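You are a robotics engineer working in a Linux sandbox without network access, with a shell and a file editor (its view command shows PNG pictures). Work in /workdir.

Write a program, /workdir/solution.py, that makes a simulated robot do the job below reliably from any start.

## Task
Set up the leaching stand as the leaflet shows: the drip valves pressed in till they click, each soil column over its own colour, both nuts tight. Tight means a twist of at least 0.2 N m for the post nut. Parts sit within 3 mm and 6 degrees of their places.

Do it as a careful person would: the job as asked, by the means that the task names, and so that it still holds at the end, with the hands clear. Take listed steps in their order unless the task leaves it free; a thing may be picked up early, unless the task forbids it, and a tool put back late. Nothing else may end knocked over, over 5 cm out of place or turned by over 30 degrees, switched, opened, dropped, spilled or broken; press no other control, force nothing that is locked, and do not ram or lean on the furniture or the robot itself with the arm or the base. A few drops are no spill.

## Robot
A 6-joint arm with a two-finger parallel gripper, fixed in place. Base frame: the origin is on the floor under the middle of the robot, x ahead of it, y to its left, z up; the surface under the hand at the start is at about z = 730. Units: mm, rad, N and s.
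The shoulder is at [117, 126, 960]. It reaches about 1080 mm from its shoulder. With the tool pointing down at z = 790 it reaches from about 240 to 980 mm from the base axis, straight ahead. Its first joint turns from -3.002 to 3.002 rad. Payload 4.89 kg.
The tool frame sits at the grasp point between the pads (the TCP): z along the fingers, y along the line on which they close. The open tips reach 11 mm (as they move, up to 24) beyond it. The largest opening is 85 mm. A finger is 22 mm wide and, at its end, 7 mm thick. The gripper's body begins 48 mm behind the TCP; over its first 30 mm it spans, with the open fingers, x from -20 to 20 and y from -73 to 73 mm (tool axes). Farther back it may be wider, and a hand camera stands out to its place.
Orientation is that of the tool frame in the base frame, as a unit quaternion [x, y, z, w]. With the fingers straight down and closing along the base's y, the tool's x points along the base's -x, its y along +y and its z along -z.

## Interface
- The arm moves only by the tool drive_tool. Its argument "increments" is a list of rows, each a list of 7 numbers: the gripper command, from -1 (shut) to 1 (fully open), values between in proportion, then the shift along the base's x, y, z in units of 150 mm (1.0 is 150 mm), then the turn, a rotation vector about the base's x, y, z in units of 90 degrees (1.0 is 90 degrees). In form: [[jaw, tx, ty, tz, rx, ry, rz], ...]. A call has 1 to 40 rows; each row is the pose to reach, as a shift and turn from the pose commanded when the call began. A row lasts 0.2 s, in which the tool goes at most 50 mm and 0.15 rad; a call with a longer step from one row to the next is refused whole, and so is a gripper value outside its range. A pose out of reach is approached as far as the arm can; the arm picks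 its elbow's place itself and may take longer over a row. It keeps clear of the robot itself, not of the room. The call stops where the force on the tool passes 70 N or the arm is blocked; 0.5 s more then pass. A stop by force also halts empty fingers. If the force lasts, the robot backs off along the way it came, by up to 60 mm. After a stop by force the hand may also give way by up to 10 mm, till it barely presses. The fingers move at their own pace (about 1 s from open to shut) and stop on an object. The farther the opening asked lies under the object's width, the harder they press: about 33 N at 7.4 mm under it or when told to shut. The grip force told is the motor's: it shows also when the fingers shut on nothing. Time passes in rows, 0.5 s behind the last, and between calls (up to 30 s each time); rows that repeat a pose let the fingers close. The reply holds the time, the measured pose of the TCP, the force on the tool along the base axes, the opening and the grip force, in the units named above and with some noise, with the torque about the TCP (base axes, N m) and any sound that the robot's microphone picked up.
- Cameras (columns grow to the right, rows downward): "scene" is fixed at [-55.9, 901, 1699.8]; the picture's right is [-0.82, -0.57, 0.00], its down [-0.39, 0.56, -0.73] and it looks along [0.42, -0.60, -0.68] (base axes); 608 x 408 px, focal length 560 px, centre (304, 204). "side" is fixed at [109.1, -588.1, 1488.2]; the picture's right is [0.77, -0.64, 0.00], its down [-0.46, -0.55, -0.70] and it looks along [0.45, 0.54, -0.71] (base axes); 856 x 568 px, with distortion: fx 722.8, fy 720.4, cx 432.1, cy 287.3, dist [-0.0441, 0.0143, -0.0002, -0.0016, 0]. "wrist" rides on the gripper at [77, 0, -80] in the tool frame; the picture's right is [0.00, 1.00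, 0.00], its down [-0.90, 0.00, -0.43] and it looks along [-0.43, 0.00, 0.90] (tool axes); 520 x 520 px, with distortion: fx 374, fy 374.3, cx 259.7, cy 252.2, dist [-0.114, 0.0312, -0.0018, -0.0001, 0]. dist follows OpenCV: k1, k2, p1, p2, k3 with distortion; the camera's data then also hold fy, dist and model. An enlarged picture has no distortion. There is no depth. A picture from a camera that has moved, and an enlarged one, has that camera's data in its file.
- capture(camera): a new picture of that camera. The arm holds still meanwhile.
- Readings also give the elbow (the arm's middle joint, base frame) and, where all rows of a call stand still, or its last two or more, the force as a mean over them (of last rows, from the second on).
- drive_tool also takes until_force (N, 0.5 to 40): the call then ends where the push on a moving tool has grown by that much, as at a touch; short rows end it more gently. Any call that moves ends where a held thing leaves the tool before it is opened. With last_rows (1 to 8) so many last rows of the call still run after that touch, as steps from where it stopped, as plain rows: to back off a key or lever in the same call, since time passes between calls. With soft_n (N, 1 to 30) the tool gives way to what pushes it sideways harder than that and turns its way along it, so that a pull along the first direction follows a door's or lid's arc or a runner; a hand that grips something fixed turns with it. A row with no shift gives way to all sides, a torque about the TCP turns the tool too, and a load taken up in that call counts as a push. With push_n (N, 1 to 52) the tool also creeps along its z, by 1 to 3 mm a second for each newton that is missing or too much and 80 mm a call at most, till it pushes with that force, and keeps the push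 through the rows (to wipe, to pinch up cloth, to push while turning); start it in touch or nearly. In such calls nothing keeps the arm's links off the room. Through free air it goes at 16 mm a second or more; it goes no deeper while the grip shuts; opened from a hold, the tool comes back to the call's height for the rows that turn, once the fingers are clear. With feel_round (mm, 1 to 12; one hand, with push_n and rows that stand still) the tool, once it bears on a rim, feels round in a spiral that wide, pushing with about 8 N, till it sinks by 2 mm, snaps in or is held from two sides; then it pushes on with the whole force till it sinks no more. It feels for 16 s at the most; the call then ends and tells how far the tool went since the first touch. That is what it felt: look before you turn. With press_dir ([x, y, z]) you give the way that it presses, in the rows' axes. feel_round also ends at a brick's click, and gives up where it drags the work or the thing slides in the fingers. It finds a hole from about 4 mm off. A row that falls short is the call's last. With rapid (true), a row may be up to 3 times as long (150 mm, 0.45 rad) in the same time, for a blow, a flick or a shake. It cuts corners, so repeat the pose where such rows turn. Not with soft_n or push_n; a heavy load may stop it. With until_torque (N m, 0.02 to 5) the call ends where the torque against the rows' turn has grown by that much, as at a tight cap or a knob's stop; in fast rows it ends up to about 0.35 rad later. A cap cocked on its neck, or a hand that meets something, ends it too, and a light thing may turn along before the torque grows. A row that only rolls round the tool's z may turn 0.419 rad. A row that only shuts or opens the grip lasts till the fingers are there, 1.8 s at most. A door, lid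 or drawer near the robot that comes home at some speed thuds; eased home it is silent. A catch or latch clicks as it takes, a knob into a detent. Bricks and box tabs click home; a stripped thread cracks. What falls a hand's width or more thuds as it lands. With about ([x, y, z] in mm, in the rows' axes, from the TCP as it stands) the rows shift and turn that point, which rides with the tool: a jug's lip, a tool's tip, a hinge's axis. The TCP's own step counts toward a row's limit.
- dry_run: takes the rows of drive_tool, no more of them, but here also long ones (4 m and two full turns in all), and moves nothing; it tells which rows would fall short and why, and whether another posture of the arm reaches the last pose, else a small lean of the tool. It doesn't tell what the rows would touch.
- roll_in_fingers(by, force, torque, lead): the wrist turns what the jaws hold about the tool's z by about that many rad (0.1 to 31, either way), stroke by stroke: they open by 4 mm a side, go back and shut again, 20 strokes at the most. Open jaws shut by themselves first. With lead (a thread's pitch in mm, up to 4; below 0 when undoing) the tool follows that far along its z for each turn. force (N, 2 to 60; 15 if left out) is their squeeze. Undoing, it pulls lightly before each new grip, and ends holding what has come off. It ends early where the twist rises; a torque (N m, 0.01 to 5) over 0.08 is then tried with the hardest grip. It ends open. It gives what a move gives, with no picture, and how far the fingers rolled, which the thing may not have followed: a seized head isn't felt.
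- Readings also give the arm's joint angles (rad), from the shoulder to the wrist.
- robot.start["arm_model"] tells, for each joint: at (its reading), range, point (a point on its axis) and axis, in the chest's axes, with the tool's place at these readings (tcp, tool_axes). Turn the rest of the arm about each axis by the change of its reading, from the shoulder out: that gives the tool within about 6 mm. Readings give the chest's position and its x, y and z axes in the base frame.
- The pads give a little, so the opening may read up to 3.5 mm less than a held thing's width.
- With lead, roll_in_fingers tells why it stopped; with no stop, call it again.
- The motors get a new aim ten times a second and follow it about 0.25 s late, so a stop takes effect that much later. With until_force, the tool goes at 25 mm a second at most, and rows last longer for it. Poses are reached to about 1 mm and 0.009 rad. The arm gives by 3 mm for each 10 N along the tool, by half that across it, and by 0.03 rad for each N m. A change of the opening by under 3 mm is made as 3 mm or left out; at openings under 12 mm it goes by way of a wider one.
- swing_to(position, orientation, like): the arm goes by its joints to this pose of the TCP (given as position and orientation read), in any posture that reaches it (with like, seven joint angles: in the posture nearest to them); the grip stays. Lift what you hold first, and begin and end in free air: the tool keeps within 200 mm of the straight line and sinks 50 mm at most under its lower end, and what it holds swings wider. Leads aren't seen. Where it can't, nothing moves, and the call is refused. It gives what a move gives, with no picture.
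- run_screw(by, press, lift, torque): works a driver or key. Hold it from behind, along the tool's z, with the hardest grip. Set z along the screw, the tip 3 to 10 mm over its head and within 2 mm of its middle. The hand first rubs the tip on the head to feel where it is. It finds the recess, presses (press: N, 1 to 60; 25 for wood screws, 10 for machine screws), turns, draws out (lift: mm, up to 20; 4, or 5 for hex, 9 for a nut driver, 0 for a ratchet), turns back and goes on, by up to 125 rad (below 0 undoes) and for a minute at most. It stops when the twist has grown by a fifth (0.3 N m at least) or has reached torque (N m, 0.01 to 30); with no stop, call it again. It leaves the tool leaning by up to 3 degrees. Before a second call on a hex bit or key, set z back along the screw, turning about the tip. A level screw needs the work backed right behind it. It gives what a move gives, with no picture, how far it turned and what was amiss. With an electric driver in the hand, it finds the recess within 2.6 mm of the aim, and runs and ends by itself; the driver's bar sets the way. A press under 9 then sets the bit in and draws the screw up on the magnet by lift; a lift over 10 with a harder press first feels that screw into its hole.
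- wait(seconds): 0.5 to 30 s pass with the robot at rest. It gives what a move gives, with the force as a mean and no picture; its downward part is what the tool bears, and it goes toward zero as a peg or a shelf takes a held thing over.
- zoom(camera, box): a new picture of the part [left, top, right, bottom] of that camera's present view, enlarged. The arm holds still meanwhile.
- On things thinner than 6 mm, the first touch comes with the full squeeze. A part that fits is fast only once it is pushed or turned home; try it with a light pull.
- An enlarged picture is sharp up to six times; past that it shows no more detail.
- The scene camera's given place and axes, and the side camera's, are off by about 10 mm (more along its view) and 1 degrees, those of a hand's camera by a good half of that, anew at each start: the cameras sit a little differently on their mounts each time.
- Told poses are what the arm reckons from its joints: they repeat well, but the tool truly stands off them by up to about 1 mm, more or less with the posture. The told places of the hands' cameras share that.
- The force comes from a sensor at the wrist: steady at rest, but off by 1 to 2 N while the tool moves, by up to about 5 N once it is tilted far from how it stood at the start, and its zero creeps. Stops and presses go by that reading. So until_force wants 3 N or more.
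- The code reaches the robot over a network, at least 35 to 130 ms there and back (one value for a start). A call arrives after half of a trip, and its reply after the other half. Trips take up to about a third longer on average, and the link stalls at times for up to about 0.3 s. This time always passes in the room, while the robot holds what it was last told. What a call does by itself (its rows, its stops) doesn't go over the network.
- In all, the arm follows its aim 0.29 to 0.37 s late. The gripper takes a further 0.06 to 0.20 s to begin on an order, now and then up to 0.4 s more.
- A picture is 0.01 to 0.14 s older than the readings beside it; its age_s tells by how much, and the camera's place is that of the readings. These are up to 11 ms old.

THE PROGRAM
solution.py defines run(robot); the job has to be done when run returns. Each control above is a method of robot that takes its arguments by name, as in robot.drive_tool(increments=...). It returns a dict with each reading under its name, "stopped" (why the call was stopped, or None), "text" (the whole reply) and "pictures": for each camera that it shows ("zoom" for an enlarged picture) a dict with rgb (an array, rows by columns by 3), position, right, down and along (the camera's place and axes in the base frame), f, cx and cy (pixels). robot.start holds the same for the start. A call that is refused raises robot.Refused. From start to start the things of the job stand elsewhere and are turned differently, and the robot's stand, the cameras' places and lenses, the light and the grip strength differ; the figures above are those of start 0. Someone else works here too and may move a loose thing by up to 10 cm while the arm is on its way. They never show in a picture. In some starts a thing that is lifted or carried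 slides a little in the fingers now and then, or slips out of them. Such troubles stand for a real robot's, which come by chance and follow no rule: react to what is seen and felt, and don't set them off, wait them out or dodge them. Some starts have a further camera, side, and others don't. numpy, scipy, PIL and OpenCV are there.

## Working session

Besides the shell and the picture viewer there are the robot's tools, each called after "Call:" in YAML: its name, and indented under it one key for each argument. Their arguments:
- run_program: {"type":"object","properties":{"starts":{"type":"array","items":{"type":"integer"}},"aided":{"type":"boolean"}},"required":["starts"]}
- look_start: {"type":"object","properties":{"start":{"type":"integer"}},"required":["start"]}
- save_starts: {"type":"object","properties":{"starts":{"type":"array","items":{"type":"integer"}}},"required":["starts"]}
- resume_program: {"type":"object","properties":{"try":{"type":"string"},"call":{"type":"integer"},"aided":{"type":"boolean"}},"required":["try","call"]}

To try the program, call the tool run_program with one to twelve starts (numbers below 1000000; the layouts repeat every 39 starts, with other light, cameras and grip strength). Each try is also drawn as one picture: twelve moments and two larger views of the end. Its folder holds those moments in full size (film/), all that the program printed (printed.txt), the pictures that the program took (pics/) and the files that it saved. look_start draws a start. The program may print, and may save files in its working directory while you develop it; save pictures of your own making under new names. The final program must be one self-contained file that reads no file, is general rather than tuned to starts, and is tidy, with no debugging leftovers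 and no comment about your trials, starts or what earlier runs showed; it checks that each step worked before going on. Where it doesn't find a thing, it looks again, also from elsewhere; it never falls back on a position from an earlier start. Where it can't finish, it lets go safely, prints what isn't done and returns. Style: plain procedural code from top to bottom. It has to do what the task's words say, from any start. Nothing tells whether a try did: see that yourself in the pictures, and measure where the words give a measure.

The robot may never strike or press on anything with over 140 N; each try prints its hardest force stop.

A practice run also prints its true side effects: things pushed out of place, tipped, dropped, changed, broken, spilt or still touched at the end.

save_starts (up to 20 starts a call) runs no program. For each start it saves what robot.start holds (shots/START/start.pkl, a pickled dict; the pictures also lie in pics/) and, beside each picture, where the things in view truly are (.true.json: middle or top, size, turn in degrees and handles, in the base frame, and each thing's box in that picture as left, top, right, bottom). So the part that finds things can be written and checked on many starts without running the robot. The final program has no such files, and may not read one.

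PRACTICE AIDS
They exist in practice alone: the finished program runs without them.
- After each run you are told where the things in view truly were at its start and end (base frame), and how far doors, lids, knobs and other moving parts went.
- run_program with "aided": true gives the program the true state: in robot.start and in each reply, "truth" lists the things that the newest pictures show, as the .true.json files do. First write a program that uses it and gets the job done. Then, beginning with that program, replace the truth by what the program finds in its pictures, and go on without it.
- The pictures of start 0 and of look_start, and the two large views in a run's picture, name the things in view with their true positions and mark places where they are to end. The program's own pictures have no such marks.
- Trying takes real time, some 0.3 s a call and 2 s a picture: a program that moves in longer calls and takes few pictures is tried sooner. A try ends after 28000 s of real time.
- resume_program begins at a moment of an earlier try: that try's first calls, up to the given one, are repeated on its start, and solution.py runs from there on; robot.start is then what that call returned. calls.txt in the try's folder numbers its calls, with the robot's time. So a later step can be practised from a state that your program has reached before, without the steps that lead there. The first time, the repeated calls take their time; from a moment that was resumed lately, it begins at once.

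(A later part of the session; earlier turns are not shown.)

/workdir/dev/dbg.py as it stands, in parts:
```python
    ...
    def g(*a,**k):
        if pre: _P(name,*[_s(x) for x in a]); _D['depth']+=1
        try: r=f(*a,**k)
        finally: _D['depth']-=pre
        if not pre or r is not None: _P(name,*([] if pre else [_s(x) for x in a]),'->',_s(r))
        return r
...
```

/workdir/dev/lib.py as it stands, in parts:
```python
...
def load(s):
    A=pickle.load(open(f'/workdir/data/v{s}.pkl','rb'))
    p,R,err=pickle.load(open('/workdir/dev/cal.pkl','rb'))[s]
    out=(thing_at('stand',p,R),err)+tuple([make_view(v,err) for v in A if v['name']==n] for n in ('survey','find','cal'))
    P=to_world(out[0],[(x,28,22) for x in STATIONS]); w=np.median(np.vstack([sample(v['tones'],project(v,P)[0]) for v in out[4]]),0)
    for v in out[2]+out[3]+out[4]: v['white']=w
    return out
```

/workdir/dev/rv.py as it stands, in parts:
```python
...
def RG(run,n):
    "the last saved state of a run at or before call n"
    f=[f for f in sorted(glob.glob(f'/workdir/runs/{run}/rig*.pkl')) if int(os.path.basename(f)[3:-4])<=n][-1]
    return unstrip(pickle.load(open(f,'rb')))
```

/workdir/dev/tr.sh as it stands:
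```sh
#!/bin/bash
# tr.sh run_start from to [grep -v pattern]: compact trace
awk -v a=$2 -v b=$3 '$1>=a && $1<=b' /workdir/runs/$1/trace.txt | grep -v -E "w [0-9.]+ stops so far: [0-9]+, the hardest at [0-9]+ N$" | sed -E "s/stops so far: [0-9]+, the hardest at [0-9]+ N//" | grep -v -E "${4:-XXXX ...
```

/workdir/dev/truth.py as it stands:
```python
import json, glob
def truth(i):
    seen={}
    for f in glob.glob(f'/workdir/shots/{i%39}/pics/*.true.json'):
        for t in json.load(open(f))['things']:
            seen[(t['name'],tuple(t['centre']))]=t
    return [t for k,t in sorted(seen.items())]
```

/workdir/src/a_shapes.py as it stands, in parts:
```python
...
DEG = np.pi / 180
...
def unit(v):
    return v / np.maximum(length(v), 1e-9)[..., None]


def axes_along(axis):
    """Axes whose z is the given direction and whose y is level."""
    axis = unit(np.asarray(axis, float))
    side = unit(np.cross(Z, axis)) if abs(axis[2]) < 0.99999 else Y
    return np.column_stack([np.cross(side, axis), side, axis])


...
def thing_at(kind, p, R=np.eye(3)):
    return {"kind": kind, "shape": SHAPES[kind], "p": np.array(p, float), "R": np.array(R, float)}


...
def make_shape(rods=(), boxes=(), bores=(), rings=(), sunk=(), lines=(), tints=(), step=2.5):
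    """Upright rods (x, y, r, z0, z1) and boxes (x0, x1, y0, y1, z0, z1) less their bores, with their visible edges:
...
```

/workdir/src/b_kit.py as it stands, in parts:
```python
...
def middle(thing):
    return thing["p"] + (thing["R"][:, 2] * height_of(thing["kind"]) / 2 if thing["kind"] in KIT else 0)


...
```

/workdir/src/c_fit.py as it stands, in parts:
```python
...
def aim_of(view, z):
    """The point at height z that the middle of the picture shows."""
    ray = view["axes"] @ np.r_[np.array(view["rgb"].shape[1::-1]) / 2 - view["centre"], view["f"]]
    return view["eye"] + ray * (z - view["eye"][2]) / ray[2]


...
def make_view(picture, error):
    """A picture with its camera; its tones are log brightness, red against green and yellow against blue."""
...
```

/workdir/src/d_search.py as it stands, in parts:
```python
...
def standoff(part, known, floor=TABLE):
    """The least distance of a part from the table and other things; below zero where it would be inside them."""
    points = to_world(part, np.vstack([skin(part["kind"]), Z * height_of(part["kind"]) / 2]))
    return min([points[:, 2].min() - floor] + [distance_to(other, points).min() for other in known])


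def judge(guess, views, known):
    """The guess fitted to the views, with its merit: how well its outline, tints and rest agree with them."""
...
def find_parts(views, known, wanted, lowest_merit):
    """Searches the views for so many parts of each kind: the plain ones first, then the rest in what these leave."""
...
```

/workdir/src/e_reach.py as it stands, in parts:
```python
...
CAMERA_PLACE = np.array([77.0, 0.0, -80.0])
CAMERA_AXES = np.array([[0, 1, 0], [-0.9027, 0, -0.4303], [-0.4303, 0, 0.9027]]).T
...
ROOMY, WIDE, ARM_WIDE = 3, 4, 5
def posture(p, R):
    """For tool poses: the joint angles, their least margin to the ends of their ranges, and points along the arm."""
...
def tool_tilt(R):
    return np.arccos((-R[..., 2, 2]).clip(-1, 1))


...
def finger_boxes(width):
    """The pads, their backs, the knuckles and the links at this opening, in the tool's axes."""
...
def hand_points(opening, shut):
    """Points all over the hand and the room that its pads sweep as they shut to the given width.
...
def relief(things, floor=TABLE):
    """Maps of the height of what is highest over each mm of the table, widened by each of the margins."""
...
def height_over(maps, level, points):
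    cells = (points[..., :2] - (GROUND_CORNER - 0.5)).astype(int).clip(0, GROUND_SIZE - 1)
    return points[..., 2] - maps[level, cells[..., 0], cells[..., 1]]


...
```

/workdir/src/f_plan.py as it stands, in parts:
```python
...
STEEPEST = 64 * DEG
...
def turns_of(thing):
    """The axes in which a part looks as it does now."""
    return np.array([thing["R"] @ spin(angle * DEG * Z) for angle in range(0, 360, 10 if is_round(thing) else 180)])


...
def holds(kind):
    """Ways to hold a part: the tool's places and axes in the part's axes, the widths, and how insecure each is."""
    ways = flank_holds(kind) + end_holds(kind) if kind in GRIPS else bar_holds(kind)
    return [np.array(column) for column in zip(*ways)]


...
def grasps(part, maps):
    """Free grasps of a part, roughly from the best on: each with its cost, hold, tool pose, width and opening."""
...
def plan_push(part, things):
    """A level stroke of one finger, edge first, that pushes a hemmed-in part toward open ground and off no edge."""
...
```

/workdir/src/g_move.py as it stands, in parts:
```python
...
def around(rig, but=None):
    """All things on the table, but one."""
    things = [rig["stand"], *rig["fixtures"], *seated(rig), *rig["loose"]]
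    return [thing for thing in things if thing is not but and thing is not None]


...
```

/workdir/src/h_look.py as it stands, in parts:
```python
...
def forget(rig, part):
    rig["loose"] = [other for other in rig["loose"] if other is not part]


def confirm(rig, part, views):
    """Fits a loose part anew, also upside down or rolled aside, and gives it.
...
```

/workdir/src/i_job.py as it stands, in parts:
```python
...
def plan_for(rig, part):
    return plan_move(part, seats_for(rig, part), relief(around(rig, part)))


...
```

```bash
cd /workdir; cat dev/lib.py | head -80; cat runs/040_start136/pics/003_zoom.json; cat > dev/aims.py <<'E'
import sys,glob,json,os,numpy as np
run,a,b=sys.argv[1],int(sys.argv[2]),int(sys.argv[3])
T={int(l.split()[0]):float(l.split()[1]) for l in open(f'/workdir/runs/{run}/calls.txt')}
out=[]
for f in sorted(glob.glob(f'/workdir/runs/{run}/pics/*_zoom.json'),key=lambda f:int(os.path.basename(f).split('_')[0])):
    n=int(os.path.basename(f).split('_')[0])
    if a<=n<=b:
        d=json.load(open(f)); out.append('%d t%d e%s f%d'%(n,T[n],','.join('%d'%x for x in d['position']),d['f']))
print(' | '.join(out))
E
python dev/aims.py 040_start136 110 420
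```

```text
import glob,pickle,sys,time,os
sys.path.insert(0,'/workdir/dev')
from truth import truth
exec(compile(''.join(open(f).read() for f in sorted(glob.glob('/workdir/src/*.py'))),'/workdir/dev/all.py','exec'))
open('/workdir/dev/all.py','w').write(''.join(open(f).read() for f in sorted(glob.glob('/workdir/src/*.py'))))
np.set_printoptions(precision=2,suppress=True,linewidth=170)
def overlay(view,things,s=1,others=(),g=0.7,crop=None,size=480):
    im=(255*(view['rgb'][:,:,::-1]/255.)**g).astype(np.uint8)
    o=np.zeros(2)
    if crop is not None:
        c,d=project(view,crop[0]); h=crop[1]*view['f']/d; s=size/(2*h); o=c-h
        im=cv2.warpAffine(im,np.array([[s,0,-o[0]*s],[0,s,-o[1]*s]]),(size,size),flags=cv2.INTER_CUBIC)
    else:
        im=cv2.warpAffine(im,np.array([[s,0,0],[0,s,0.]]),(int(im.shape[1]*s),int(im.shape[0]*s)),flags=cv2.INTER_CUBIC)
    for t in things:
        P,_=outline(t,view['eye'],[x for x in others if x is not t]+view['veils'])
        for u in (project(view,P)[0]-o)*s:
            if abs(u).max()<5000: cv2.circle(im,(int(u[0]*16),int(u[1]*16)),12,(255,0,255),-1,cv2.LINE_AA,4)
    return im
def tile(ims,cols,out='/workdir/pics/m.png'):
    ims=list(ims)
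    while len(ims)%cols: ims.append(ims[0]*0)
    cv2.imwrite(out,np.vstack([np.hstack(ims[i:i+cols]) for i in range(0,len(ims),cols)]))
def gradient_on(thing,shape,views,others=()):
    t=dict(thing,shape=shape); tot=[]
    for v in views:
        P,T=outline(t,v['eye'],[dict(thing,veil=-1.0)]+list(others))
        if len(P)<3: continue
        u,d=project(v,P); a=unit(project(v,P+T)[0]-u); n=a[:,::-1]*(1,-1); k=in_picture(v,u)
        if k.sum()<3: continue
        g=length(sample(v['tones'],(u+.6*n)[k])-sample(v['tones'],(u-.6*n)[k]))
        tot+=list(np.sqrt(g))
    return np.mean(tot) if tot else 0
def peaks1(f,xs,n=3):
    y=np.array([f(x) for x in xs]); i=[k for k in range(1,len(xs)-1) if y[k]>y[k-1] and y[k]>=y[k+1]]
    return [(round(float(xs[k]),2),round(float(y[k]),2)) for k in sorted(i,key=lambda k:-y[k])[:n]]
def peaks2(f,xs,ys,n=4):
    M=np.array([[f(x,y) for y in ys] for x in xs],np.float32); D=cv2.dilate(M,np.ones((3,3)))
    return [(round(float(xs[i]),2),round(float(ys[j]),2),round(float(M[i,j]),2)) for i,j in sorted(zip(*np.nonzero(M>=D)),key=lambda k:-M[k])[:n]]
def load(s):
    A=pickle.load(open(f'/workdir/data/v{s}.pkl','rb'))
    p,R,err=pickle.load(open('/workdir/dev/cal.pkl','rb'))[s]
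    out=(thing_at('stand',p,R),err)+tuple([make_view(v,err) for v in A if v['name']==n] for n in ('survey','find','cal'))
    P=to_world(out[0],[(x,28,22) for x in STATIONS]); w=np.median(np.vstack([sample(v['tones'],project(v,P)[0]) for v in out[4]]),0)
    for v in out[2]+out[3]+out[4]: v['white']=w
    return out
{"position": [565.6, -21.3, 1133.0], "right": [-0.0005, 1.0, 0.0052], "down": [0.9004, -0.0018, 0.4352], "along": [0.4352, 0.005, -0.9003], "f": 524.7, "cx": 262.5, "cy": 380.8, "age_s": 0.112}112 t130 e779,-227,1131 f524 | 115 t133 e659,-225,1133 f527 | 119 t171 e539,-226,1133 f527 | 122 t180 e419,-227,1133 f524 | 125 t184 e419,-371,1133 f524 | 129 t192 e538,-373,1132 f524 | 132 t198 e658,-372,1132 f524 | 136 t206 e778,-279,1120 f521 | 140 t210 e752,189,957 f687 | 143 t214 e609,333,957 f687 | 150 t226 e655,311,909 f685 | 160 t245 e605,69,971 f527 | 165 t250 e605,69,891 f527 | 174 t272 e603,69,868 f527 | 183 t287 e575,149,971 f661 | 187 t293 e630,-61,982 f661 | 190 t299 e628,202,957 f687 | 194 t304 e485,345,957 f688 | 200 t316 e530,324,910 f690 | 209 t339 e551,76,972 f530 | 212 t345 e550,76,890 f530 | 218 t362 e550,76,869 f530 | 227 t373 e523,74,993 f666 | 230 t379 e725,-29,972 f666 | 234 t386 e829,115,926 f693 | 237 t391 e645,217,928 f687 | 242 t401 e753,121,826 f640 | 251 t446 e747,72,1091 f531 | 257 t452 e747,72,916 f531 | 265 t462 e747,72,894 f531 | 273 t490 e753,-100,976 f661 | 278 t527 e597,54,977 f666 | 281 t537 e738,260,931 f687 | 285 t550 e731,445,931 f687 | 293 t561 e753,340,876 f637 | 300 t582 e662,282,1133 f527 | 303 t587 e790,188,1121 f524 | 307 t597 e744,341,1112 f524 | 310 t599 e660,421,1132 f524 | 314 t603 e760,430,924 f687 | 317 t605 e866,291,952 f687 | 332 t645 e726,306,1133 f524 | 335 t648 e810,227,1112 f524 | 338 t651 e778,400,1106 f524 |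 341 t653 e727,353,1122 f527 | 344 t656 e761,433,924 f687 | 348 t661 e866,292,953 f687 | 351 t664 e726,306,1132 f521 | 354 t667 e810,226,1111 f524 | 357 t670 e778,400,1105 f524 | 360 t673 e726,353,1121 f524 | 364 t677 e600,226,977 f661 | 367 t680 e444,71,977 f666 | 370 t683 e349,-589,1120 f524 | 373 t686 e488,-590,1121 f524 | 376 t689 e629,-402,1121 f524 | 379 t692 e769,-317,1088 f524 | 382 t695 e791,-344,1069 f524 | 385 t698 e800,-293,1105 f524 | 389 t701 e768,-243,1121 f524 | 392 t704 e629,-430,1120 f524 | 395 t707 e489,-429,1121 f524 | 398 t710 e349,-430,1122 f527 | 401 t713 e349,-270,1122 f524 | 404 t716 e488,-269,1121 f524 | 407 t719 e628,-270,1121 f524 | 410 t722 e768,-84,1122 f524 | 413 t725 e834,-97,1112 f524 | 416 t728 e832,62,1111 f524 | 419 t731 e769,-108,1121 f524
```

```bash
cd /workdir; dev/tr.sh 041_start136 120 400 "new <(col|val|cup|nut|gui)" | cut -c1-150 | head -90
```

```text
121 confirm <vial [731. 312.2 765.] ax[0 0 100] m0.46 s0.46 T[0 -.2 0]>
121 pick vial {c0.2 p[732. 312.2 790.2] tilt0 o48}
131 pick -> True
135 load d [.6 0 .3] rot .5 s0.50 T[1.1 -.2 .6]
135 insert {c0.2 p[680 53.2 791.8] tilt0 o44}
139 load d [0 0 0] rot -.0 s0.49 T[.7 .5 .3]
144 . [680.2 52.5 801.3] F [.5 0 0] w 29.6 stop
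147 load d [.2 0 -.3] rot .8 s0.48 T[1.7 -.3 .6]
147 insert -> True
150 finish_seat vial -27.5
158 seat vial -27.5 [1. .6 -1.9] tilt .9 s0.49 T[.5 -1.2 1.5]
158 fit_one vial False
164 confirm <vial [606.5 324.8 764.5] ax[0 0 100] m0.45 s0.45 T[.5 -.8 .5]>
164 pick vial {c0.2 p[606.5 324.8 789.7] tilt0 o48}
171 pick -> True
175 load d [.3 0 -.1] rot .9 s0.53 T[0 .2 .8]
175 insert {c0.2 p[627.4 74.3 791.5] tilt0 o44}
180 load d [0 0 0] rot .0 s0.50 T[.7 -.3 .9]
185 . [628. 73.3 798.3] F [.4 -.3 -1.1] w 29.6 stop
187 . [628. 73.2 798.3] F [1. 0 -.7] w 29.6 stop
187 lower short 9.7 [627.7 73.4 788.6]
188 . [625.5 72.7 790.2] F [-.4 0 6.7] w 29.6 the tool went since the first touch: [-2.6, -.4, .6] | stopped in row 3: it sank and bears again, or is 
190 load d [-.4 0 .1] rot -1.2 s0.52 T[1. -.2 .9]
190 insert -> True
193 finish_seat vial 27.5
201 seat vial 27.5 [.4 -.4 -1.6] tilt .3 s0.53 T[.7 0 1.2]
201 fit_one vial False
207 confirm LOST <vial [777.7 248.1 745.5] ax[19 98 1] m0.21 s0.21>
207 search_near [772.5 221.1 745.1]
219 new <vial [719.5 216.5 745.3] ax[-18 -98 4] m0.37 s0.37 T[.5 -.5 -.3]>
219 missing {} cpu 18
219 fit_one vial False
226 confirm <vial [719.9 216.5 744.] ax[-19 -98 0] m0.45 s0.45 T[.1 -.5 1.]>
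226 pick vial {c0.7 p[717.9 205.8 757.8] tilt29 o48}
233 pick -> True
238 load d [.1 0 .1] rot -.0 s0.56 T[-.5 -.7 2.2]
238 insert {c2.4 p[723.6 18.5 777.5] tilt60 o37}
243 load d [0 0 0] rot -.3 s0.62 T[.1 0 1.6]
249 load d [-.1 0 -.1] rot .0 s0.57 T[.2 -.1 2.]
249 insert -> True
252 finish_seat vial -82.5
261 seat vial -82.5 [.1 0 -1.9] tilt .8 s0.44 T[.5 -.6 1.5]
261 fit_one vial False
268 confirm <vial [826.9 357.3 743.4] ax[97 23 -1] m0.47 s0.47 T[.1 -.3 .6]>
268 make_room vial 
268 shift_aside vial 
268 pick vial {c1.5 p[830.7 358.2 759.1] tilt14 o41}
275 pick -> True
275 put_down 
279 load d [.2 0 .2] rot .0 s0.41 T[-.2 .3 .8]
284 . [641.2 246.8 759.7] F [.6 -1.2 -.4] w 30.0 stop
286 . [641.2 246.8 759.7] F [.4 -1.3 -.7] w 30.0 stop
286 lower short 6.8 [641.3 246.6 752.9]
289 shift_aside -> True
289 fit_one vial False
297 confirm <vial [639.5 244.8 743.9] ax[41 91 0] m0.47 s0.47 T[.5 -.8 .1]>
297 pick vial {c1.4 p[647.7 263. 756.3] tilt45 o48}
308 pick -> True
312 load d [.2 0 .2] rot -.0 s0.61 T[.5 -.3 0]
312 insert {c1.1 p[589.2 90.5 786.3] tilt44 o44}
315 load d [.1 0 .1] rot .0 s0.56 T[.2 .3 -.4]
319 . [589.6 89.5 785.8] F [1.3 4.4 2.4] w 30.0 stop
321 . [589.7 89.5 785.8] F [1.3 3.7 2.4] w 30.0 stop
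321 lower short 2.6 [589.7 89.4 783.2]
322 load d [0 0 0] rot .0 s0.60 T[.5 .3 0]
322 insert -> True
325 finish_seat vial 82.5
332 seat vial 82.5 [.3 -.6 -1.5] tilt .4 s0.46 T[.5 -.1 1.1]
332 review vial
332 relocate_stand 
344 fit stand d [.1 -.2 0] rot [0 0 0] s0.56
344 relocate_stand -> [4]
```

```bash
cd /workdir; cat > dev/pv.py <<'E'
import sys,cv2,os,numpy as np
ims=[];S=float(os.environ.get('S',.6));C=int(os.environ.get('C',4))
for a in sys.argv[1:]:
    if 'start' in a: run=a; continue
    im=cv2.imread(f'/workdir/runs/{run}/pics/{int(a):03d}_zoom.png'); im=(255*(im/255.)**.7).astype(np.uint8)
    im=cv2.resize(im,None,fx=S,fy=S,interpolation=cv2.INTER_AREA); cv2.putText(im,a,(3,15),0,.5,(0,255,255)); ims.append(im)
while len(ims)%C: ims.append(ims[0]*0)
cv2.imwrite('/workdir/pics/m.png',np.vstack([np.hstack(ims[i:i+C]) for i in range(0,len(ims),C)]))
E
python dev/pv.py 040_start136 281 285 293 307 314 317 338 344; sed -n '285,332p' runs/040_start136/calls.txt | awk '{printf "%s:%s%s ", $1,$2,($4=="zoom"?"Z":"")}'
```

```text
285:550.1 286:552.5 287:554.3 288:557.8 289:558.9 290:558.9Z 291:560.4 292:561.5 293:561.6Z 294:563.6 295:564.6 296:564.7Z 297:566.3 298:567.4 299:567.5Z 300:582.4 301:583.5 302:583.5Z 303:587.5 304:588.6 305:588.9Z 306:596.1 307:597.2 308:597.3Z 309:598.9 310:599.9 311:600.0Z 312:602.0 313:603.0 314:603.1Z 315:604.7 316:605.8 317:605.8Z 318:622.9 319:623.9 320:624.0Z 321:626.8 322:627.9 323:627.9Z 324:634.8 325:636.8 326:636.8Z 327:638.8 328:639.9 329:639.9Z 330:642.9 331:644.9 332:645.0Z 
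```

View /workdir/pics/m.png

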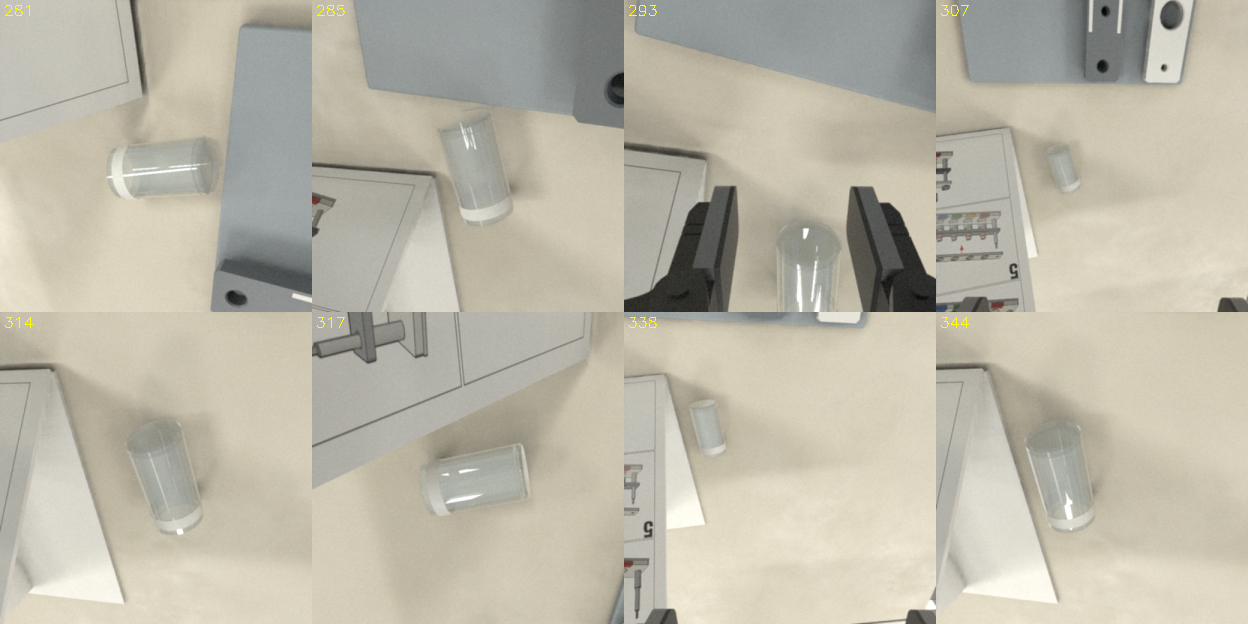

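```bash
cd /workdir/dev; cat >> rv.py <<'E'
def PV(run,ns,rig,width=85):
    "views rebuilt from the pictures of a run without trace"
    import json
    out=[]
    for n in ns:
        f=f'/workdir/runs/{run}/pics/{n:03d}_zoom'
        if not os.path.exists(f+'.json'): continue
        d=json.load(open(f+'.json')); d['rgb']=cv2.imread(f+'.png')[:,:,::-1].copy()
        v=make_view(d,rig['error']); R=v['told_axes']@np.linalg.inv(CAMERA_AXES); u,_,w=np.linalg.svd(R); R=u@w
        fingers={"kind":"fingers","shape":make_shape(boxes=finger_boxes(width)[:6]),"p":v['told_eye']-R@CAMERA_PLACE,"R":R}
        out.append(dict(v,veils=[fingers],white=rig['white'],rig=rig,n=n))
    return out
def S(x): return '<%s %s ax%s m%.2f s%.2f>'%(x['kind'],middle(x).round(1),np.round(x['R'][:,2]*100).astype(int),x.get('merit',0),x.get('support',0)) if x else None
E
cat > t136.py <<'E'
from rv import *
rig=RG('041_start136',261)
print([S(x) for x in rig['loose'] if x['kind']=='vial'],[S(x) for x in rig['fixtures']])
rig['loose']=[x for x in rig['loose'] if x['kind']!='vial']
for a,b,c in ((296,310,317),(320,329,0),(332,341,348),(351,360,0)):
    V=PV('040_start136',range(a,b+1),rig)[-4:]
    f=find_parts(V,around(rig),{'vial':1},.3); print(a,b,[v['n'] for v in V],[aim_of(v,750).round() for v in V],[S(x) for x in f])
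    if c and f:
        r=confirm(rig,f[0],PV('040_start136',range(b+1,c+1),rig)); print('  confirm',S(r))
        if r:
            pl=plan_for(rig,r); print(pl['cost']); forget(rig,r)
            maps=relief(around(rig)); g=next(grasps(r,maps),None); print(g and (g['cost'],g['p'],tool_tilt(g['R'])/DEG))
E
python t136.py; python aims.py 040_start136 294 345
```

```text
['<vial [827.5 356.6 742.9] ax[98 20  4] m0.27 s0.35>'] ['<leaflet [856.3 113.7 731. ] ax[50  4 87] m0.34 s0.36>', '<holder mat [ 648.1 -199.6  730. ] ax[  0   0 100] m0.33 s0.33>', '<rail mat [647.4 414.9 730. ] ax[  0   0 100] m0.29 s0.52>']
296 310 [300, 303, 307, 310] [array([743., 277., 750.]), array([875., 277., 750.]), array([876., 417., 750.]), array([745., 417., 750.])] ['<vial [892.1 380.8 743.6] ax[97 25  2] m0.35 s0.35>']
  confirm <vial [892.3 382.7 743.2] ax[97 23  0] m0.53 s0.54>
inf
None
300 t582 e662,282,1133 f527 | 303 t587 e790,188,1121 f524 | 307 t597 e744,341,1112 f524 | 310 t599 e660,421,1132 f524 | 314 t603 e760,430,924 f687 | 317 t605 e866,291,952 f687 | 332 t645 e726,306,1133 f524 | 335 t648 e810,227,1112 f524 | 338 t651 e778,400,1106 f524 | 341 t653 e727,353,1122 f527 | 344 t656 e761,433,924 f687Traceback (most recent call last):
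  File "/workdir/dev/t136.py", line 7, in <module>
    f=find_parts(V,around(rig),{'vial':1},.3); print(a,b,[v['n'] for v in V],[aim_of(v,750).round() for v in V],[S(x) for x in f])
  File "/workdir/dev/all.py", line 749, in find_parts
    found += (find_bars if kinds is bars else find_rounds)(views, known + found, short, least)
             ~~~~~~~~~~~~~~~~~~~~~~~~~~~~~~~~~~~~~~~~~~~~~^^^^^^^^^^^^^^^^^^^^^^^^^^^^^^^^^^^^
  File "/workdir/dev/all.py", line 738, in find_rounds
    guesses = [guess for kind in wanted for guess in guess_round(kind, views, plans, known, spare + 3 * wanted[kind])]
                                                     ~~~~~~~~~~~^^^^^^^^^^^^^^^^^^^^^^^^^^^^^^^^^^^^^^^^^^^^^^^^^^^^^
  File "/workdir/dev/all.py", line 621, in guess_round
    corner, extent = ground_seen(views, TABLE + 20)
                     ~~~~~~~~~~~^^^^^^^^^^^^^^^^^^^
  File "/workdir/dev/all.py", line 510, in ground_seen
    return aims.min(0) - (230, 230, 0), np.ptp(aims, axis=0)[:2] + 460
           ~~~~~~~~^^^
    return umr_minimum(a, axis, None, out, keepdims, initial, where)
ValueError: zero-size array to reduction operation minimum which has no identity
```

```bash
cd /workdir/dev; cat > t136.py <<'E'
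from rv import *
rig=RG('041_start136',261)
rig['loose']=[x for x in rig['loose'] if x['kind']!='vial']
print([S(x) for x in rig['loose'] if x['p'][1]>100])
def why(part,maps):
    places, axes, widths, insecurity = holds(part["kind"])
    turns = turns_of(dict(part, R=axes_along(part["R"][:, 2])))
    hold, turn = np.reshape(np.meshgrid(range(len(places)), range(len(turns))), (2, -1))
    p, R = part["p"] + (turns[turn] @ places[hold, :, None])[..., 0], turns[turn] @ axes[hold]
    ok=(tool_tilt(R)<STEEPEST)&(np.abs(R[:,2,1])*60<11)&(widths[hold]==30)
    J,m,arm=posture(p,R); m2=posture(p+120*Z,R)[1]
    H=hand_points(37,30); seen=set()
    for k in np.flatnonzero(ok):
        pts=H[:,:3]@R[k].T+p[k]; g=height_over(maps,H[:,3].astype(int),pts)-H[:,3]; ga=height_over(maps,ARM_WIDE,arm[k])-64
        key=tuple(R[k].round(1).flat)
        if key in seen or (g.min()<1 and H[g.argmin(),2]>0): continue
        seen.add(key); print('z',R[k][:,2].round(2),'x',R[k][:,0].round(1),'m %.2f %.2f'%(m[k],m2[k]),J[k].round(1),'hand %.0f'%g.min(),H[g.argmin()].round(),'arm %.0f'%ga.min())
v=thing_at('vial',np.array([892.3,382.7,743.2])-27.5*unit(np.array([.97,.23,0])),axes_along([.97,.23,0]))
why(v,relief(around(rig)))
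s=plan_push(v,around(rig)); print({k:s[k] for k in s if k!='R'})
V=PV('040_start136',range(332,342),rig); f=find_parts(V,around(rig),{'vial':1},.3); print([S(x) for x in f])
V=PV('040_start136',range(342,349),rig); print(S(judge(f[0],V,around(rig))), standoff(f[0],around(rig)))
r=confirm(rig,f[0],V); print(S(r))
E
python t136.py
```

```text
['<guide bar [651.  501.6 749.9] ax[  0  -1 100] m0.51 s0.51>', '<valve bar [648.1 431.9 751.8] ax[  0   0 100] m0.45 s0.45>', '<cup [468.  491.  749.7] ax[-100   -3    3] m0.23 s0.23>']
z [ 0.84  0.2  -0.5 ] x [-0.5 -0.1 -0.9] m 0.57 0.79 [0.3 1.2 1.3 3.5 1.6 0. ] hand -45 [ 14. -48. -18.   3.] arm -43
z [ 0.69  0.16 -0.71] x [-0.7 -0.2 -0.7] m 0.67 0.87 [0.3 1.1 1.3 3.2 1.6 0. ] hand -50 [-14. -48. -18.   3.] arm 32
z [ 0.49  0.12 -0.87] x [-0.8 -0.2 -0.5] m 0.70 0.81 [0.3 1.1 1.1 2.7 1.6 0.1] hand -63 [-14. -48. -18.   3.] arm 88
z [ 0.25  0.06 -0.97] x [-0.9 -0.2 -0.3] m 0.51 0.43 [0.3 1.2 0.8 2.2 1.6 0.1] hand -71 [-20. -61. -44.   3.] arm 99
z [-0. -0. -1.] x [-1.  -0.2  0. ] m -0.00 -0.30 [0.3 1.4 0.3 1.7 1.6 0.1] hand -92 [-20. -61. -44.   3.] arm 6
z [-0.25 -0.06 -0.97] x [-0.9 -0.2  0.3] m -0.30 -0.30 [0.3 1.5 0.  1.2 1.6 0. ] hand -123 [-20. -61. -44.   3.] arm -54
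z [-0.49 -0.12 -0.87] x [-0.8 -0.2  0.5] m -0.30 -0.30 [0.3 1.5 0.  1.  1.5 0. ] hand -159 [-20. -61. -44.   3.] arm -44
z [-0.69 -0.16 -0.71] x [-0.7 -0.2  0.7] m -0.30 -0.30 [0.3 1.5 0.  0.7 1.5 0. ] hand -195 [-20. -61. -68.   3.] arm -53
z [-0.84 -0.2  -0.5 ] x [-0.5 -0.1  0.9] m -0.30 -0.30 [0.3 1.6 0.  0.5 1.5 0. ] hand -219 [-20. -61. -68.   3.] arm -90
z [ 0.82  0.28 -0.49] x [-0.5  0.  -0.9] m 0.57 0.80 [0.3 1.2 1.3 3.6 1.5 0.2] hand -57 [  0. -48. -18.   3.] arm -46
z [ 0.66  0.28 -0.7 ] x [-0.7 -0.  -0.7] m 0.68 0.88 [0.3 1.1 1.3 3.2 1.5 0.1] hand -66 [-14. -48. -18.   3.] arm 28
z [ 0.45  0.26 -0.85] x [-0.9 -0.1 -0.5] m 0.71 0.84 [0.2 1.1 1.2 2.8 1.4 0.1] hand -80 [-14. -48. -18.   3.] arm 88
z [ 0.21  0.22 -0.95] x [-1.  -0.2 -0.3] m 0.56 0.49 [0.2 1.2 0.9 2.3 1.4 0. ] hand -107 [-14. -48. -18.   3.] arm 78
z [-0.04  0.17 -0.98] x [-1.  -0.2  0. ] m 0.11 -0.15 [0.2 1.3 0.4 1.7 1.4 0. ] hand -114 [-14. -48. -18.   3.] arm -17
z [-0.29  0.1  -0.95] x [-0.9 -0.3  0.3] m -0.30 -0.30 [ 0.2  1.5  0.   1.2  1.4 -0. ] hand -139 [-20. -61. -44.   3.] arm -58
z [-0.52  0.03 -0.85] x [-0.8 -0.3  0.5] m -0.30 -0.30 [ 0.2  1.5  0.   1.   1.4 -0.1] hand -175 [-20. -61. -56.   3.] arm -87
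z [-0.72 -0.04 -0.7 ] x [-0.7 -0.3  0.7] m -0.30 -0.30 [ 0.2  1.5  0.   0.7  1.4 -0.1] hand -210 [-20. -61. -68.   3.] arm -108
z [-0.86 -0.12 -0.49] x [-0.5 -0.3  0.9] m -0.30 -0.30 [ 0.3  1.6  0.   0.5  1.5 -0.1] hand -234 [-20. -61. -56.   3.] arm -92
z [-0.82 -0.28 -0.49] x [ 0.5 -0.  -0.9] m -0.30 -0.30 [ 0.3  1.6  0.   0.5  1.6 -3. ] hand -25 [ 97. -14. -79.   3.] arm -92
z [-0.45 -0.26 -0.85] x [ 0.9  0.1 -0.5] m -0.30 -0.30 [ 0.3  1.5  0.   1.   1.7 -3. ] hand -66 [-20.  61. -44.   3.] arm -42
z [-0.21 -0.22 -0.95] x [ 1.   0.2 -0.3] m -0.30 -0.30 [ 0.3  1.5  0.   1.2  1.7 -3. ] hand -29 [-20.  61. -44.   3.] arm 8
z [ 0.04 -0.17 -0.98] x [ 1.   0.2 -0. ] m -0.30 -0.30 [ 0.3  1.5  0.   1.5  1.7 -3. ] hand -48 [  6.  61. -44.   3.] arm 110
z [ 0.29 -0.1  -0.95] x [0.9 0.3 0.3] m -0.11 -0.11 [ 0.3  1.2  0.7  2.2  1.8 -3.1] hand -32 [  6.  61. -44.   3.] arm 139
z [ 0.52 -0.03 -0.85] x [0.8 0.3 0.5] m -0.16 -0.16 [ 0.3  1.1  1.1  2.7  1.8 -3.1] hand -24 [-14.  48. -18.   3.] arm 77
z [ 0.72  0.04 -0.7 ] x [0.7 0.3 0.7] m -0.13 -0.13 [0.3 1.1 1.2 3.1 1.8 3.1] hand -26 [-14.  48. -18.   3.] arm 29
z [ 0.86  0.12 -0.49] x [0.5 0.3 0.9] m -0.07 -0.07 [0.3 1.2 1.2 3.5 1.7 3. ] hand -35 [-14.  48. -18.   3.] arm -45
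z [-0.84 -0.2  -0.5 ] x [ 0.5  0.1 -0.9] m -0.30 -0.30 [ 0.3  1.6  0.   0.5  1.5 -3.1] hand -219 [ 20.  61. -68.   3.] arm -90
z [-0.69 -0.16 -0.71] x [ 0.7  0.2 -0.7] m -0.30 -0.30 [ 0.3  1.5  0.   0.7  1.5 -3.1] hand -195 [ 20.  61. -68.   3.] arm -53
z [-0.49 -0.12 -0.87] x [ 0.8  0.2 -0.5] m -0.30 -0.30 [ 0.3  1.5  0.   1.   1.5 -3.1] hand -159 [ 20.  61. -44.   3.] arm -44
z [-0.25 -0.06 -0.97] x [ 0.9  0.2 -0.3] m -0.30 -0.30 [ 0.3  1.5  0.   1.2  1.6 -3.1] hand -123 [ 20.  61. -44.   3.] arm -54
z [-0. -0. -1.] x [ 1.   0.2 -0. ] m -0.12 -0.30 [ 0.3  1.4  0.3  1.7  1.6 -3.1] hand -92 [ 20.  61. -44.   3.] arm 6
z [ 0.25  0.06 -0.97] x [0.9 0.2 0.3] m -0.12 -0.12 [ 0.3  1.2  0.8  2.2  1.6 -3.1] hand -71 [ 20.  61. -44.   3.] arm 99
z [ 0.49  0.12 -0.87] x [0.8 0.2 0.5] m -0.12 -0.12 [ 0.3  1.1  1.1  2.7  1.6 -3.1] hand -63 [ 14.  48. -18.   3.] arm 88
z [ 0.69  0.16 -0.71] x [0.7 0.2 0.7] m -0.13 -0.13 [ 0.3  1.1  1.3  3.2  1.6 -3.1] hand -50 [ 14.  48. -18.   3.] arm 32
z [ 0.84  0.2  -0.5 ] x [0.5 0.1 0.9] m -0.14 -0.14 [ 0.3  1.2  1.3  3.5  1.6 -3.1] hand -45 [-14.  48. -18.   3.] arm -43
z [-0.86 -0.12 -0.49] x [ 0.5  0.3 -0.9] m -0.30 -0.30 [0.3 1.6 0.  0.5 1.5 3. ] hand -234 [ 20.  61. -56.   3.] arm -92
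z [-0.72 -0.04 -0.7 ] x [ 0.7  0.3 -0.7] m -0.30 -0.30 [0.2 1.5 0.  0.7 1.4 3. ] hand -210 [ 20.  61. -68.   3.] arm -108
z [-0.52  0.03 -0.85] x [ 0.8  0.3 -0.5] m -0.30 -0.30 [0.2 1.5 0.  1.  1.4 3.1] hand -175 [ 20.  61. -56.   3.] arm -87
z [-0.29  0.1  -0.95] x [ 0.9  0.3 -0.3] m -0.30 -0.30 [0.2 1.5 0.  1.2 1.4 3.1] hand -139 [ 20.  61. -44.   3.] arm -58
z [-0.04  0.17 -0.98] x [ 1.   0.2 -0. ] m -0.17 -0.17 [ 0.2  1.3  0.4  1.7  1.4 -3.1] hand -114 [ 14.  48. -18.   3.] arm -17
z [ 0.21  0.22 -0.95] x [1.  0.2 0.3] m -0.12 -0.12 [ 0.2  1.2  0.9  2.3  1.4 -3.1] hand -107 [ 14.  48. -18.   3.] arm 78
z [ 0.45  0.26 -0.85] x [0.9 0.1 0.5] m -0.08 -0.08 [ 0.2  1.1  1.2  2.8  1.4 -3. ] hand -80 [ 14.  48. -18.   3.] arm 88
z [ 0.66  0.28 -0.7 ] x [0.7 0.  0.7] m -0.03 -0.03 [ 0.3  1.1  1.3  3.2  1.5 -3. ] hand -66 [ 14.  48. -18.   3.] arm 28
z [ 0.82  0.28 -0.49] x [ 0.5 -0.   0.9] m -0.00 -0.00 [ 0.3  1.2  1.3  3.6  1.5 -3. ] hand -57 [  0.  48. -18.   3.] arm -46
z [ 0.86  0.12 -0.49] x [-0.5 -0.3 -0.9] m 0.56 0.78 [ 0.3  1.2  1.2  3.5  1.7 -0.1] hand -35 [ 14. -48. -18.   3.] arm -45
z [ 0.72  0.04 -0.7 ] x [-0.7 -0.3 -0.7] m 0.65 0.85 [ 0.3  1.1  1.2  3.1  1.8 -0. ] hand -26 [ 14. -48. -18.   3.] arm 29
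z [ 0.52 -0.03 -0.85] x [-0.8 -0.3 -0.5] m 0.68 0.76 [0.3 1.1 1.1 2.7 1.8 0. ] hand -24 [ 14. -48. -18.   3.] arm 77
z [ 0.29 -0.1  -0.95] x [-0.9 -0.3 -0.3] m 0.44 0.36 [0.3 1.2 0.7 2.2 1.8 0.1] hand -32 [ -6. -61. -44.   3.] arm 139
z [ 0.04 -0.17 -0.98] x [-1.  -0.2  0. ] m -0.30 -0.30 [0.3 1.5 0.  1.5 1.7 0.1] hand -48 [ -6. -61. -44.   3.] arm 110
z [-0.21 -0.22 -0.95] x [-1.  -0.2  0.3] m -0.30 -0.30 [0.3 1.5 0.  1.2 1.7 0.1] hand -29 [ 20. -61. -44.   3.] arm 8
z [-0.45 -0.26 -0.85] x [-0.9 -0.1  0.5] m -0.30 -0.30 [0.3 1.5 0.  1.  1.7 0.2] hand -66 [ 20. -61. -44.   3.] arm -42
z [-0.82 -0.28 -0.49] x [-0.5  0.   0.9] m -0.30 -0.30 [0.3 1.6 0.  0.5 1.6 0.2] hand -191 [-20. -61. -44.   3.] arm -94
{'cost': np.float64(9.330370848445286), 'p': array([853.3 , 414.33, 747.67]), 'opening': 70, 'shift': array([ -0., -24.,   0.])}
[]Traceback (most recent call last):
  File "/workdir/dev/t136.py", line 22, in <module>
    V=PV('040_start136',range(342,349),rig); print(S(judge(f[0],V,around(rig))), standoff(f[0],around(rig)))
                                                           ~^^^
IndexError: list index out of range
```

```bash
cd /workdir/dev; python aims.py 040_start137 136 330; python - <<'E'
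from rv import *
rig=RG('041_start137',261); print([S(x) for x in rig['fixtures']])
E
cd ..; dev/tr.sh 041_start137 100 300 "new <(col|val|cup|nut|gui)|load|lower| \. " | cut -c1-130 | grep -E "confirm|new|pick vial"
```

```text
139 t205 e569,168,957 f687 | 142 t211 e425,312,958 f687 | 149 t221 e470,289,910 f690 | 159 t246 e440,71,970 f523 | 161 t248 e439,70,890 f523 | 165 t257 e439,70,869 f523 | 174 t269 e410,66,993 f661 | 177 t271 e613,-36,971 f661 | 181 t274 e752,181,946 f687 | 184 t297 e796,402,954 f693 | 192 t315 e625,312,911 f691 | 202 t335 e563,242,1132 f524 | 205 t342 e692,242,1133 f527 | 209 t349 e691,380,1131 f524 | 212 t354 e563,382,1132 f524 | 216 t361 e517,455,955 f687 | 219 t364 e569,259,965 f693 | 222 t368 e536,366,909 f690 | 231 t388 e476,111,1031 f527 | 235 t398 e475,110,890 f527 | 238 t405 e476,110,869 f527 | 246 t416 e448,105,992 f661 | 249 t421 e649,3,971 f661 | 253 t430 e577,142,931 f687 | 258 t438 e354,206,929 f693 | 265 t449 e486,107,826 f645 | 274 t464 e558,178,1076 f531 | 281 t474 e559,177,916 f531 | 287 t479 e558,177,894 f531 | 295 t488 e476,100,982 f660 | 299 t491 e688,43,971 f661 | 302 t494 e576,-75,972 f660 | 305 t497 e371,25,992 f661 | 309 t503 e229,-566,1121 f524 | 312 t506 e370,-566,1121 f524 | 315 t509 e510,-566,1121 f524 | 318 t512 e650,-380,1122 f524 | 321 t515 e761,-292,1087 f524 | 324 t517 e759,-222,1121 f524 | 327 t521 e650,-406,1121 f524
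['<leaflet [751.9 153.3 731. ] ax[50  3 87] m0.53 s0.57>', '<holder mat [ 548.9 -199.1  730. ] ax[  0   0 100] m0.60 s0.60>', '<rail mat [553.  406.7 730. ] ax[  0   0 100] m0.35 s0.35>']
114 new <vial [612.9 367. 764.8] ax[0 0 100] m0.51 s0.51 T[.1 -1. .2]>
114 new <vial [487.2 237.7 743.4] ax[-1 -100 -1] m0.49 s0.50 T[.8 -1.7 .6]>
114 new <vial [546.4 291.1 763.9] ax[0 0 100] m0.46 s0.46 T[.6 -1.1 1.1]>
114 new <vial [700.8 313.3 764.9] ax[0 0 100] m0.40 s0.40 T[.2 -1.3 .1]>
120 confirm <vial [701. 313.4 765.2] ax[0 0 100] m0.55 s0.55 T[0 -1.4 -.2]>
120 pick vial {c0.2 p[702. 313.4 790.4] tilt0 o48}
160 confirm <vial [546.4 290.6 765.7] ax[0 0 100] m0.64 s0.64 T[.6 -.6 -.7]>
160 pick vial {c0.2 p[547.4 290.6 790.9] tilt0 o48}
202 confirm <vial [613. 366.9 765.3] ax[0 0 100] m0.59 s0.59 T[0 -.9 -.3]>
202 pick vial {c0.2 p[614. 366.9 790.6] tilt0 o48}
240 confirm <vial [487.2 237.5 744.8] ax[-2 -100 -1] m0.62 s0.62 T[.8 -1.5 -.8]>
240 pick vial {c0.7 p[486.8 214.4 758.5] tilt30 o48}
```

```bash
cd /workdir; python dev/pv.py 040_start137 181 184 192 202 205 209 212; python dev/aims.py 040_start137 330 620 | tr '|' '\n' | awk '{split($3,a,","); if (a[2]>150 && a[2]<520) printf "%s %s | ", $1,$3}'
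```

```text
387 e760,233,1121 | 390 e651,232,1121 | 393 e510,234,1122 | 396 e371,233,1120 | 399 e230,233,1121 | 402 e230,391,1120 | 405 e370,393,1120 | 408 e509,393,1121 | 411 e650,394,1122 | 414 e759,306,1087 | 418 e760,466,1088 | 421 e650,467,1087 | 481 e660,428,1121 | 484 e660,377,1133 | 487 e539,376,1132 | 490 e420,375,1132 | 493 e301,376,1133 | 496 e301,231,1132 | 499 e420,231,1133 | 502 e539,230,1132 | 506 e659,230,1132 | 
```

View /workdir/pics/m.png

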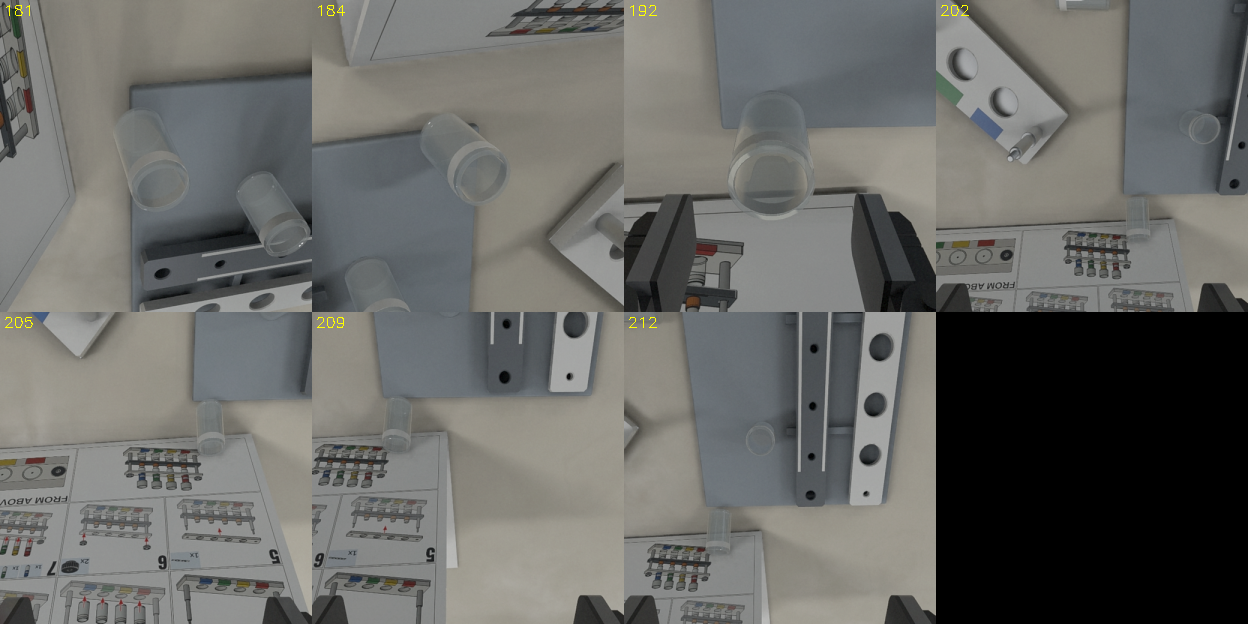

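```bash
cd /workdir; python dev/aims.py 040_start140 1120 1480 | tr '|' '\n' | awk '{printf "%s %s %s| ", $1,$3,$4}'
```

```text
1123 e478,157,1125 f596| 1125 e479,155,1065 f596| 1134 e480,155,1016 f596| 1142 e517,-28,1067 f666| 1145 e648,152,1083 f661| 1148 e749,84,1038 f441| 1151 e534,298,1038 f441| 1154 e533,146,1075 f441| 1157 e747,209,1037 f441| 1160 e482,271,1075 f661| 1163 e619,31,1078 f661| 1167 e749,83,1037 f439| 1170 e534,298,1038 f441| 1173 e534,146,1075 f441| 1176 e748,209,1038 f441| 1180 e622,-321,950 f687| 1184 e499,-156,935 f687| 1190 e423,-301,896 f662| 1198 e558,63,1089 f474| 1203 e558,62,1035 f471| 1211 e559,61,1018 f471| 1219 e419,24,1130 f661| 1222 e645,39,1120 f661| 1225 e587,-323,946 f688| 1228 e379,-309,937 f687| 1233 e574,-226,896 f657| 1243 e665,89,1087 f465| 1248 e665,88,1034 f466| 1253 e666,87,1017 f466| 1261 e569,9,1122 f661| 1264 e768,119,1125 f661| 1267 e675,-211,945 f688| 1270 e541,-10,956 f693| 1274 e661,-114,895 f657| 1284 e631,94,1087 f468| 1289 e632,93,1033 f468| 1294 e634,94,1017 f469| 1302 e547,8,1136 f661| 1305 e617,255,1141 f666| 1308 e637,-461,937 f687| 1311 e847,-345,941 f687| 1319 e727,-248,836 f615| 1328 e711,138,1133 f480| 1330 e713,136,1059 f480| 1334 e713,137,1040 f480| 1342 e699,297,1135 f661| 1345 e768,97,1147 f661| 1349 e529,45,1058 f441| 1353 e534,297,1038 f439| 1356 e534,146,1076 f441| 1359 e663,247,1058 f441| 1363 e677,270,1151 f661| 1366 e574,66,1131 f666| 1369 e537,94,1132 f524| 1372 e668,93,1132 f524| 1375 e668,233,1132 f524| 1378 e537,234,1132 f524| 1381 e574,261,1131 f661| 1384 e629,49,1140 f661| 1387 e293,-507,1121 f527| 1390 e432,-507,1120 f524| 1393 e572,-507,1121 f524| 1396 e713,-321,1121 f524| 1399 e822,-234,1088 f524| 1402 e823,-74,1088 f524| 1405 e713,-161,1121 f524| 1408 e572,-347,1121 f524| 1411 e433,-346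,1121 f524| 1414 e292,-346,1121 f524| 1417 e293,-186,1121 f524| 1420 e431,-187,1121 f524| 1423 e572,-2,1121 f524| 1427 e712,-186,1121 f524| 1430 e777,-14,1112 f524| 1433 e777,145,1113 f527| 1436 e713,-27,1121 f524| 1439 e572,-26,1121 f527| 1442 e432,-27,1121 f527| 1445 e293,-26,1121 f524| 1448 e293,132,1121 f524| 1451 e431,132,1120 f524| 1454 e573,133,1121 f524| 1457 e712,134,1120 f524| 1460 e823,46,1087 f524| 1463 e823,205,1087 f524| 1467 e713,293,1121 f524| 1470 e572,293,1121 f527| 1473 e433,293,1122 f527| 1476 e292,293,1121 f524| 1479 e292,452,1121 f524| 
```

```bash
cd /workdir; python dev/pv.py 040_start140 1308 1311 1319 1328 1330 1334 1342 1345
```

```text
(no output)
```

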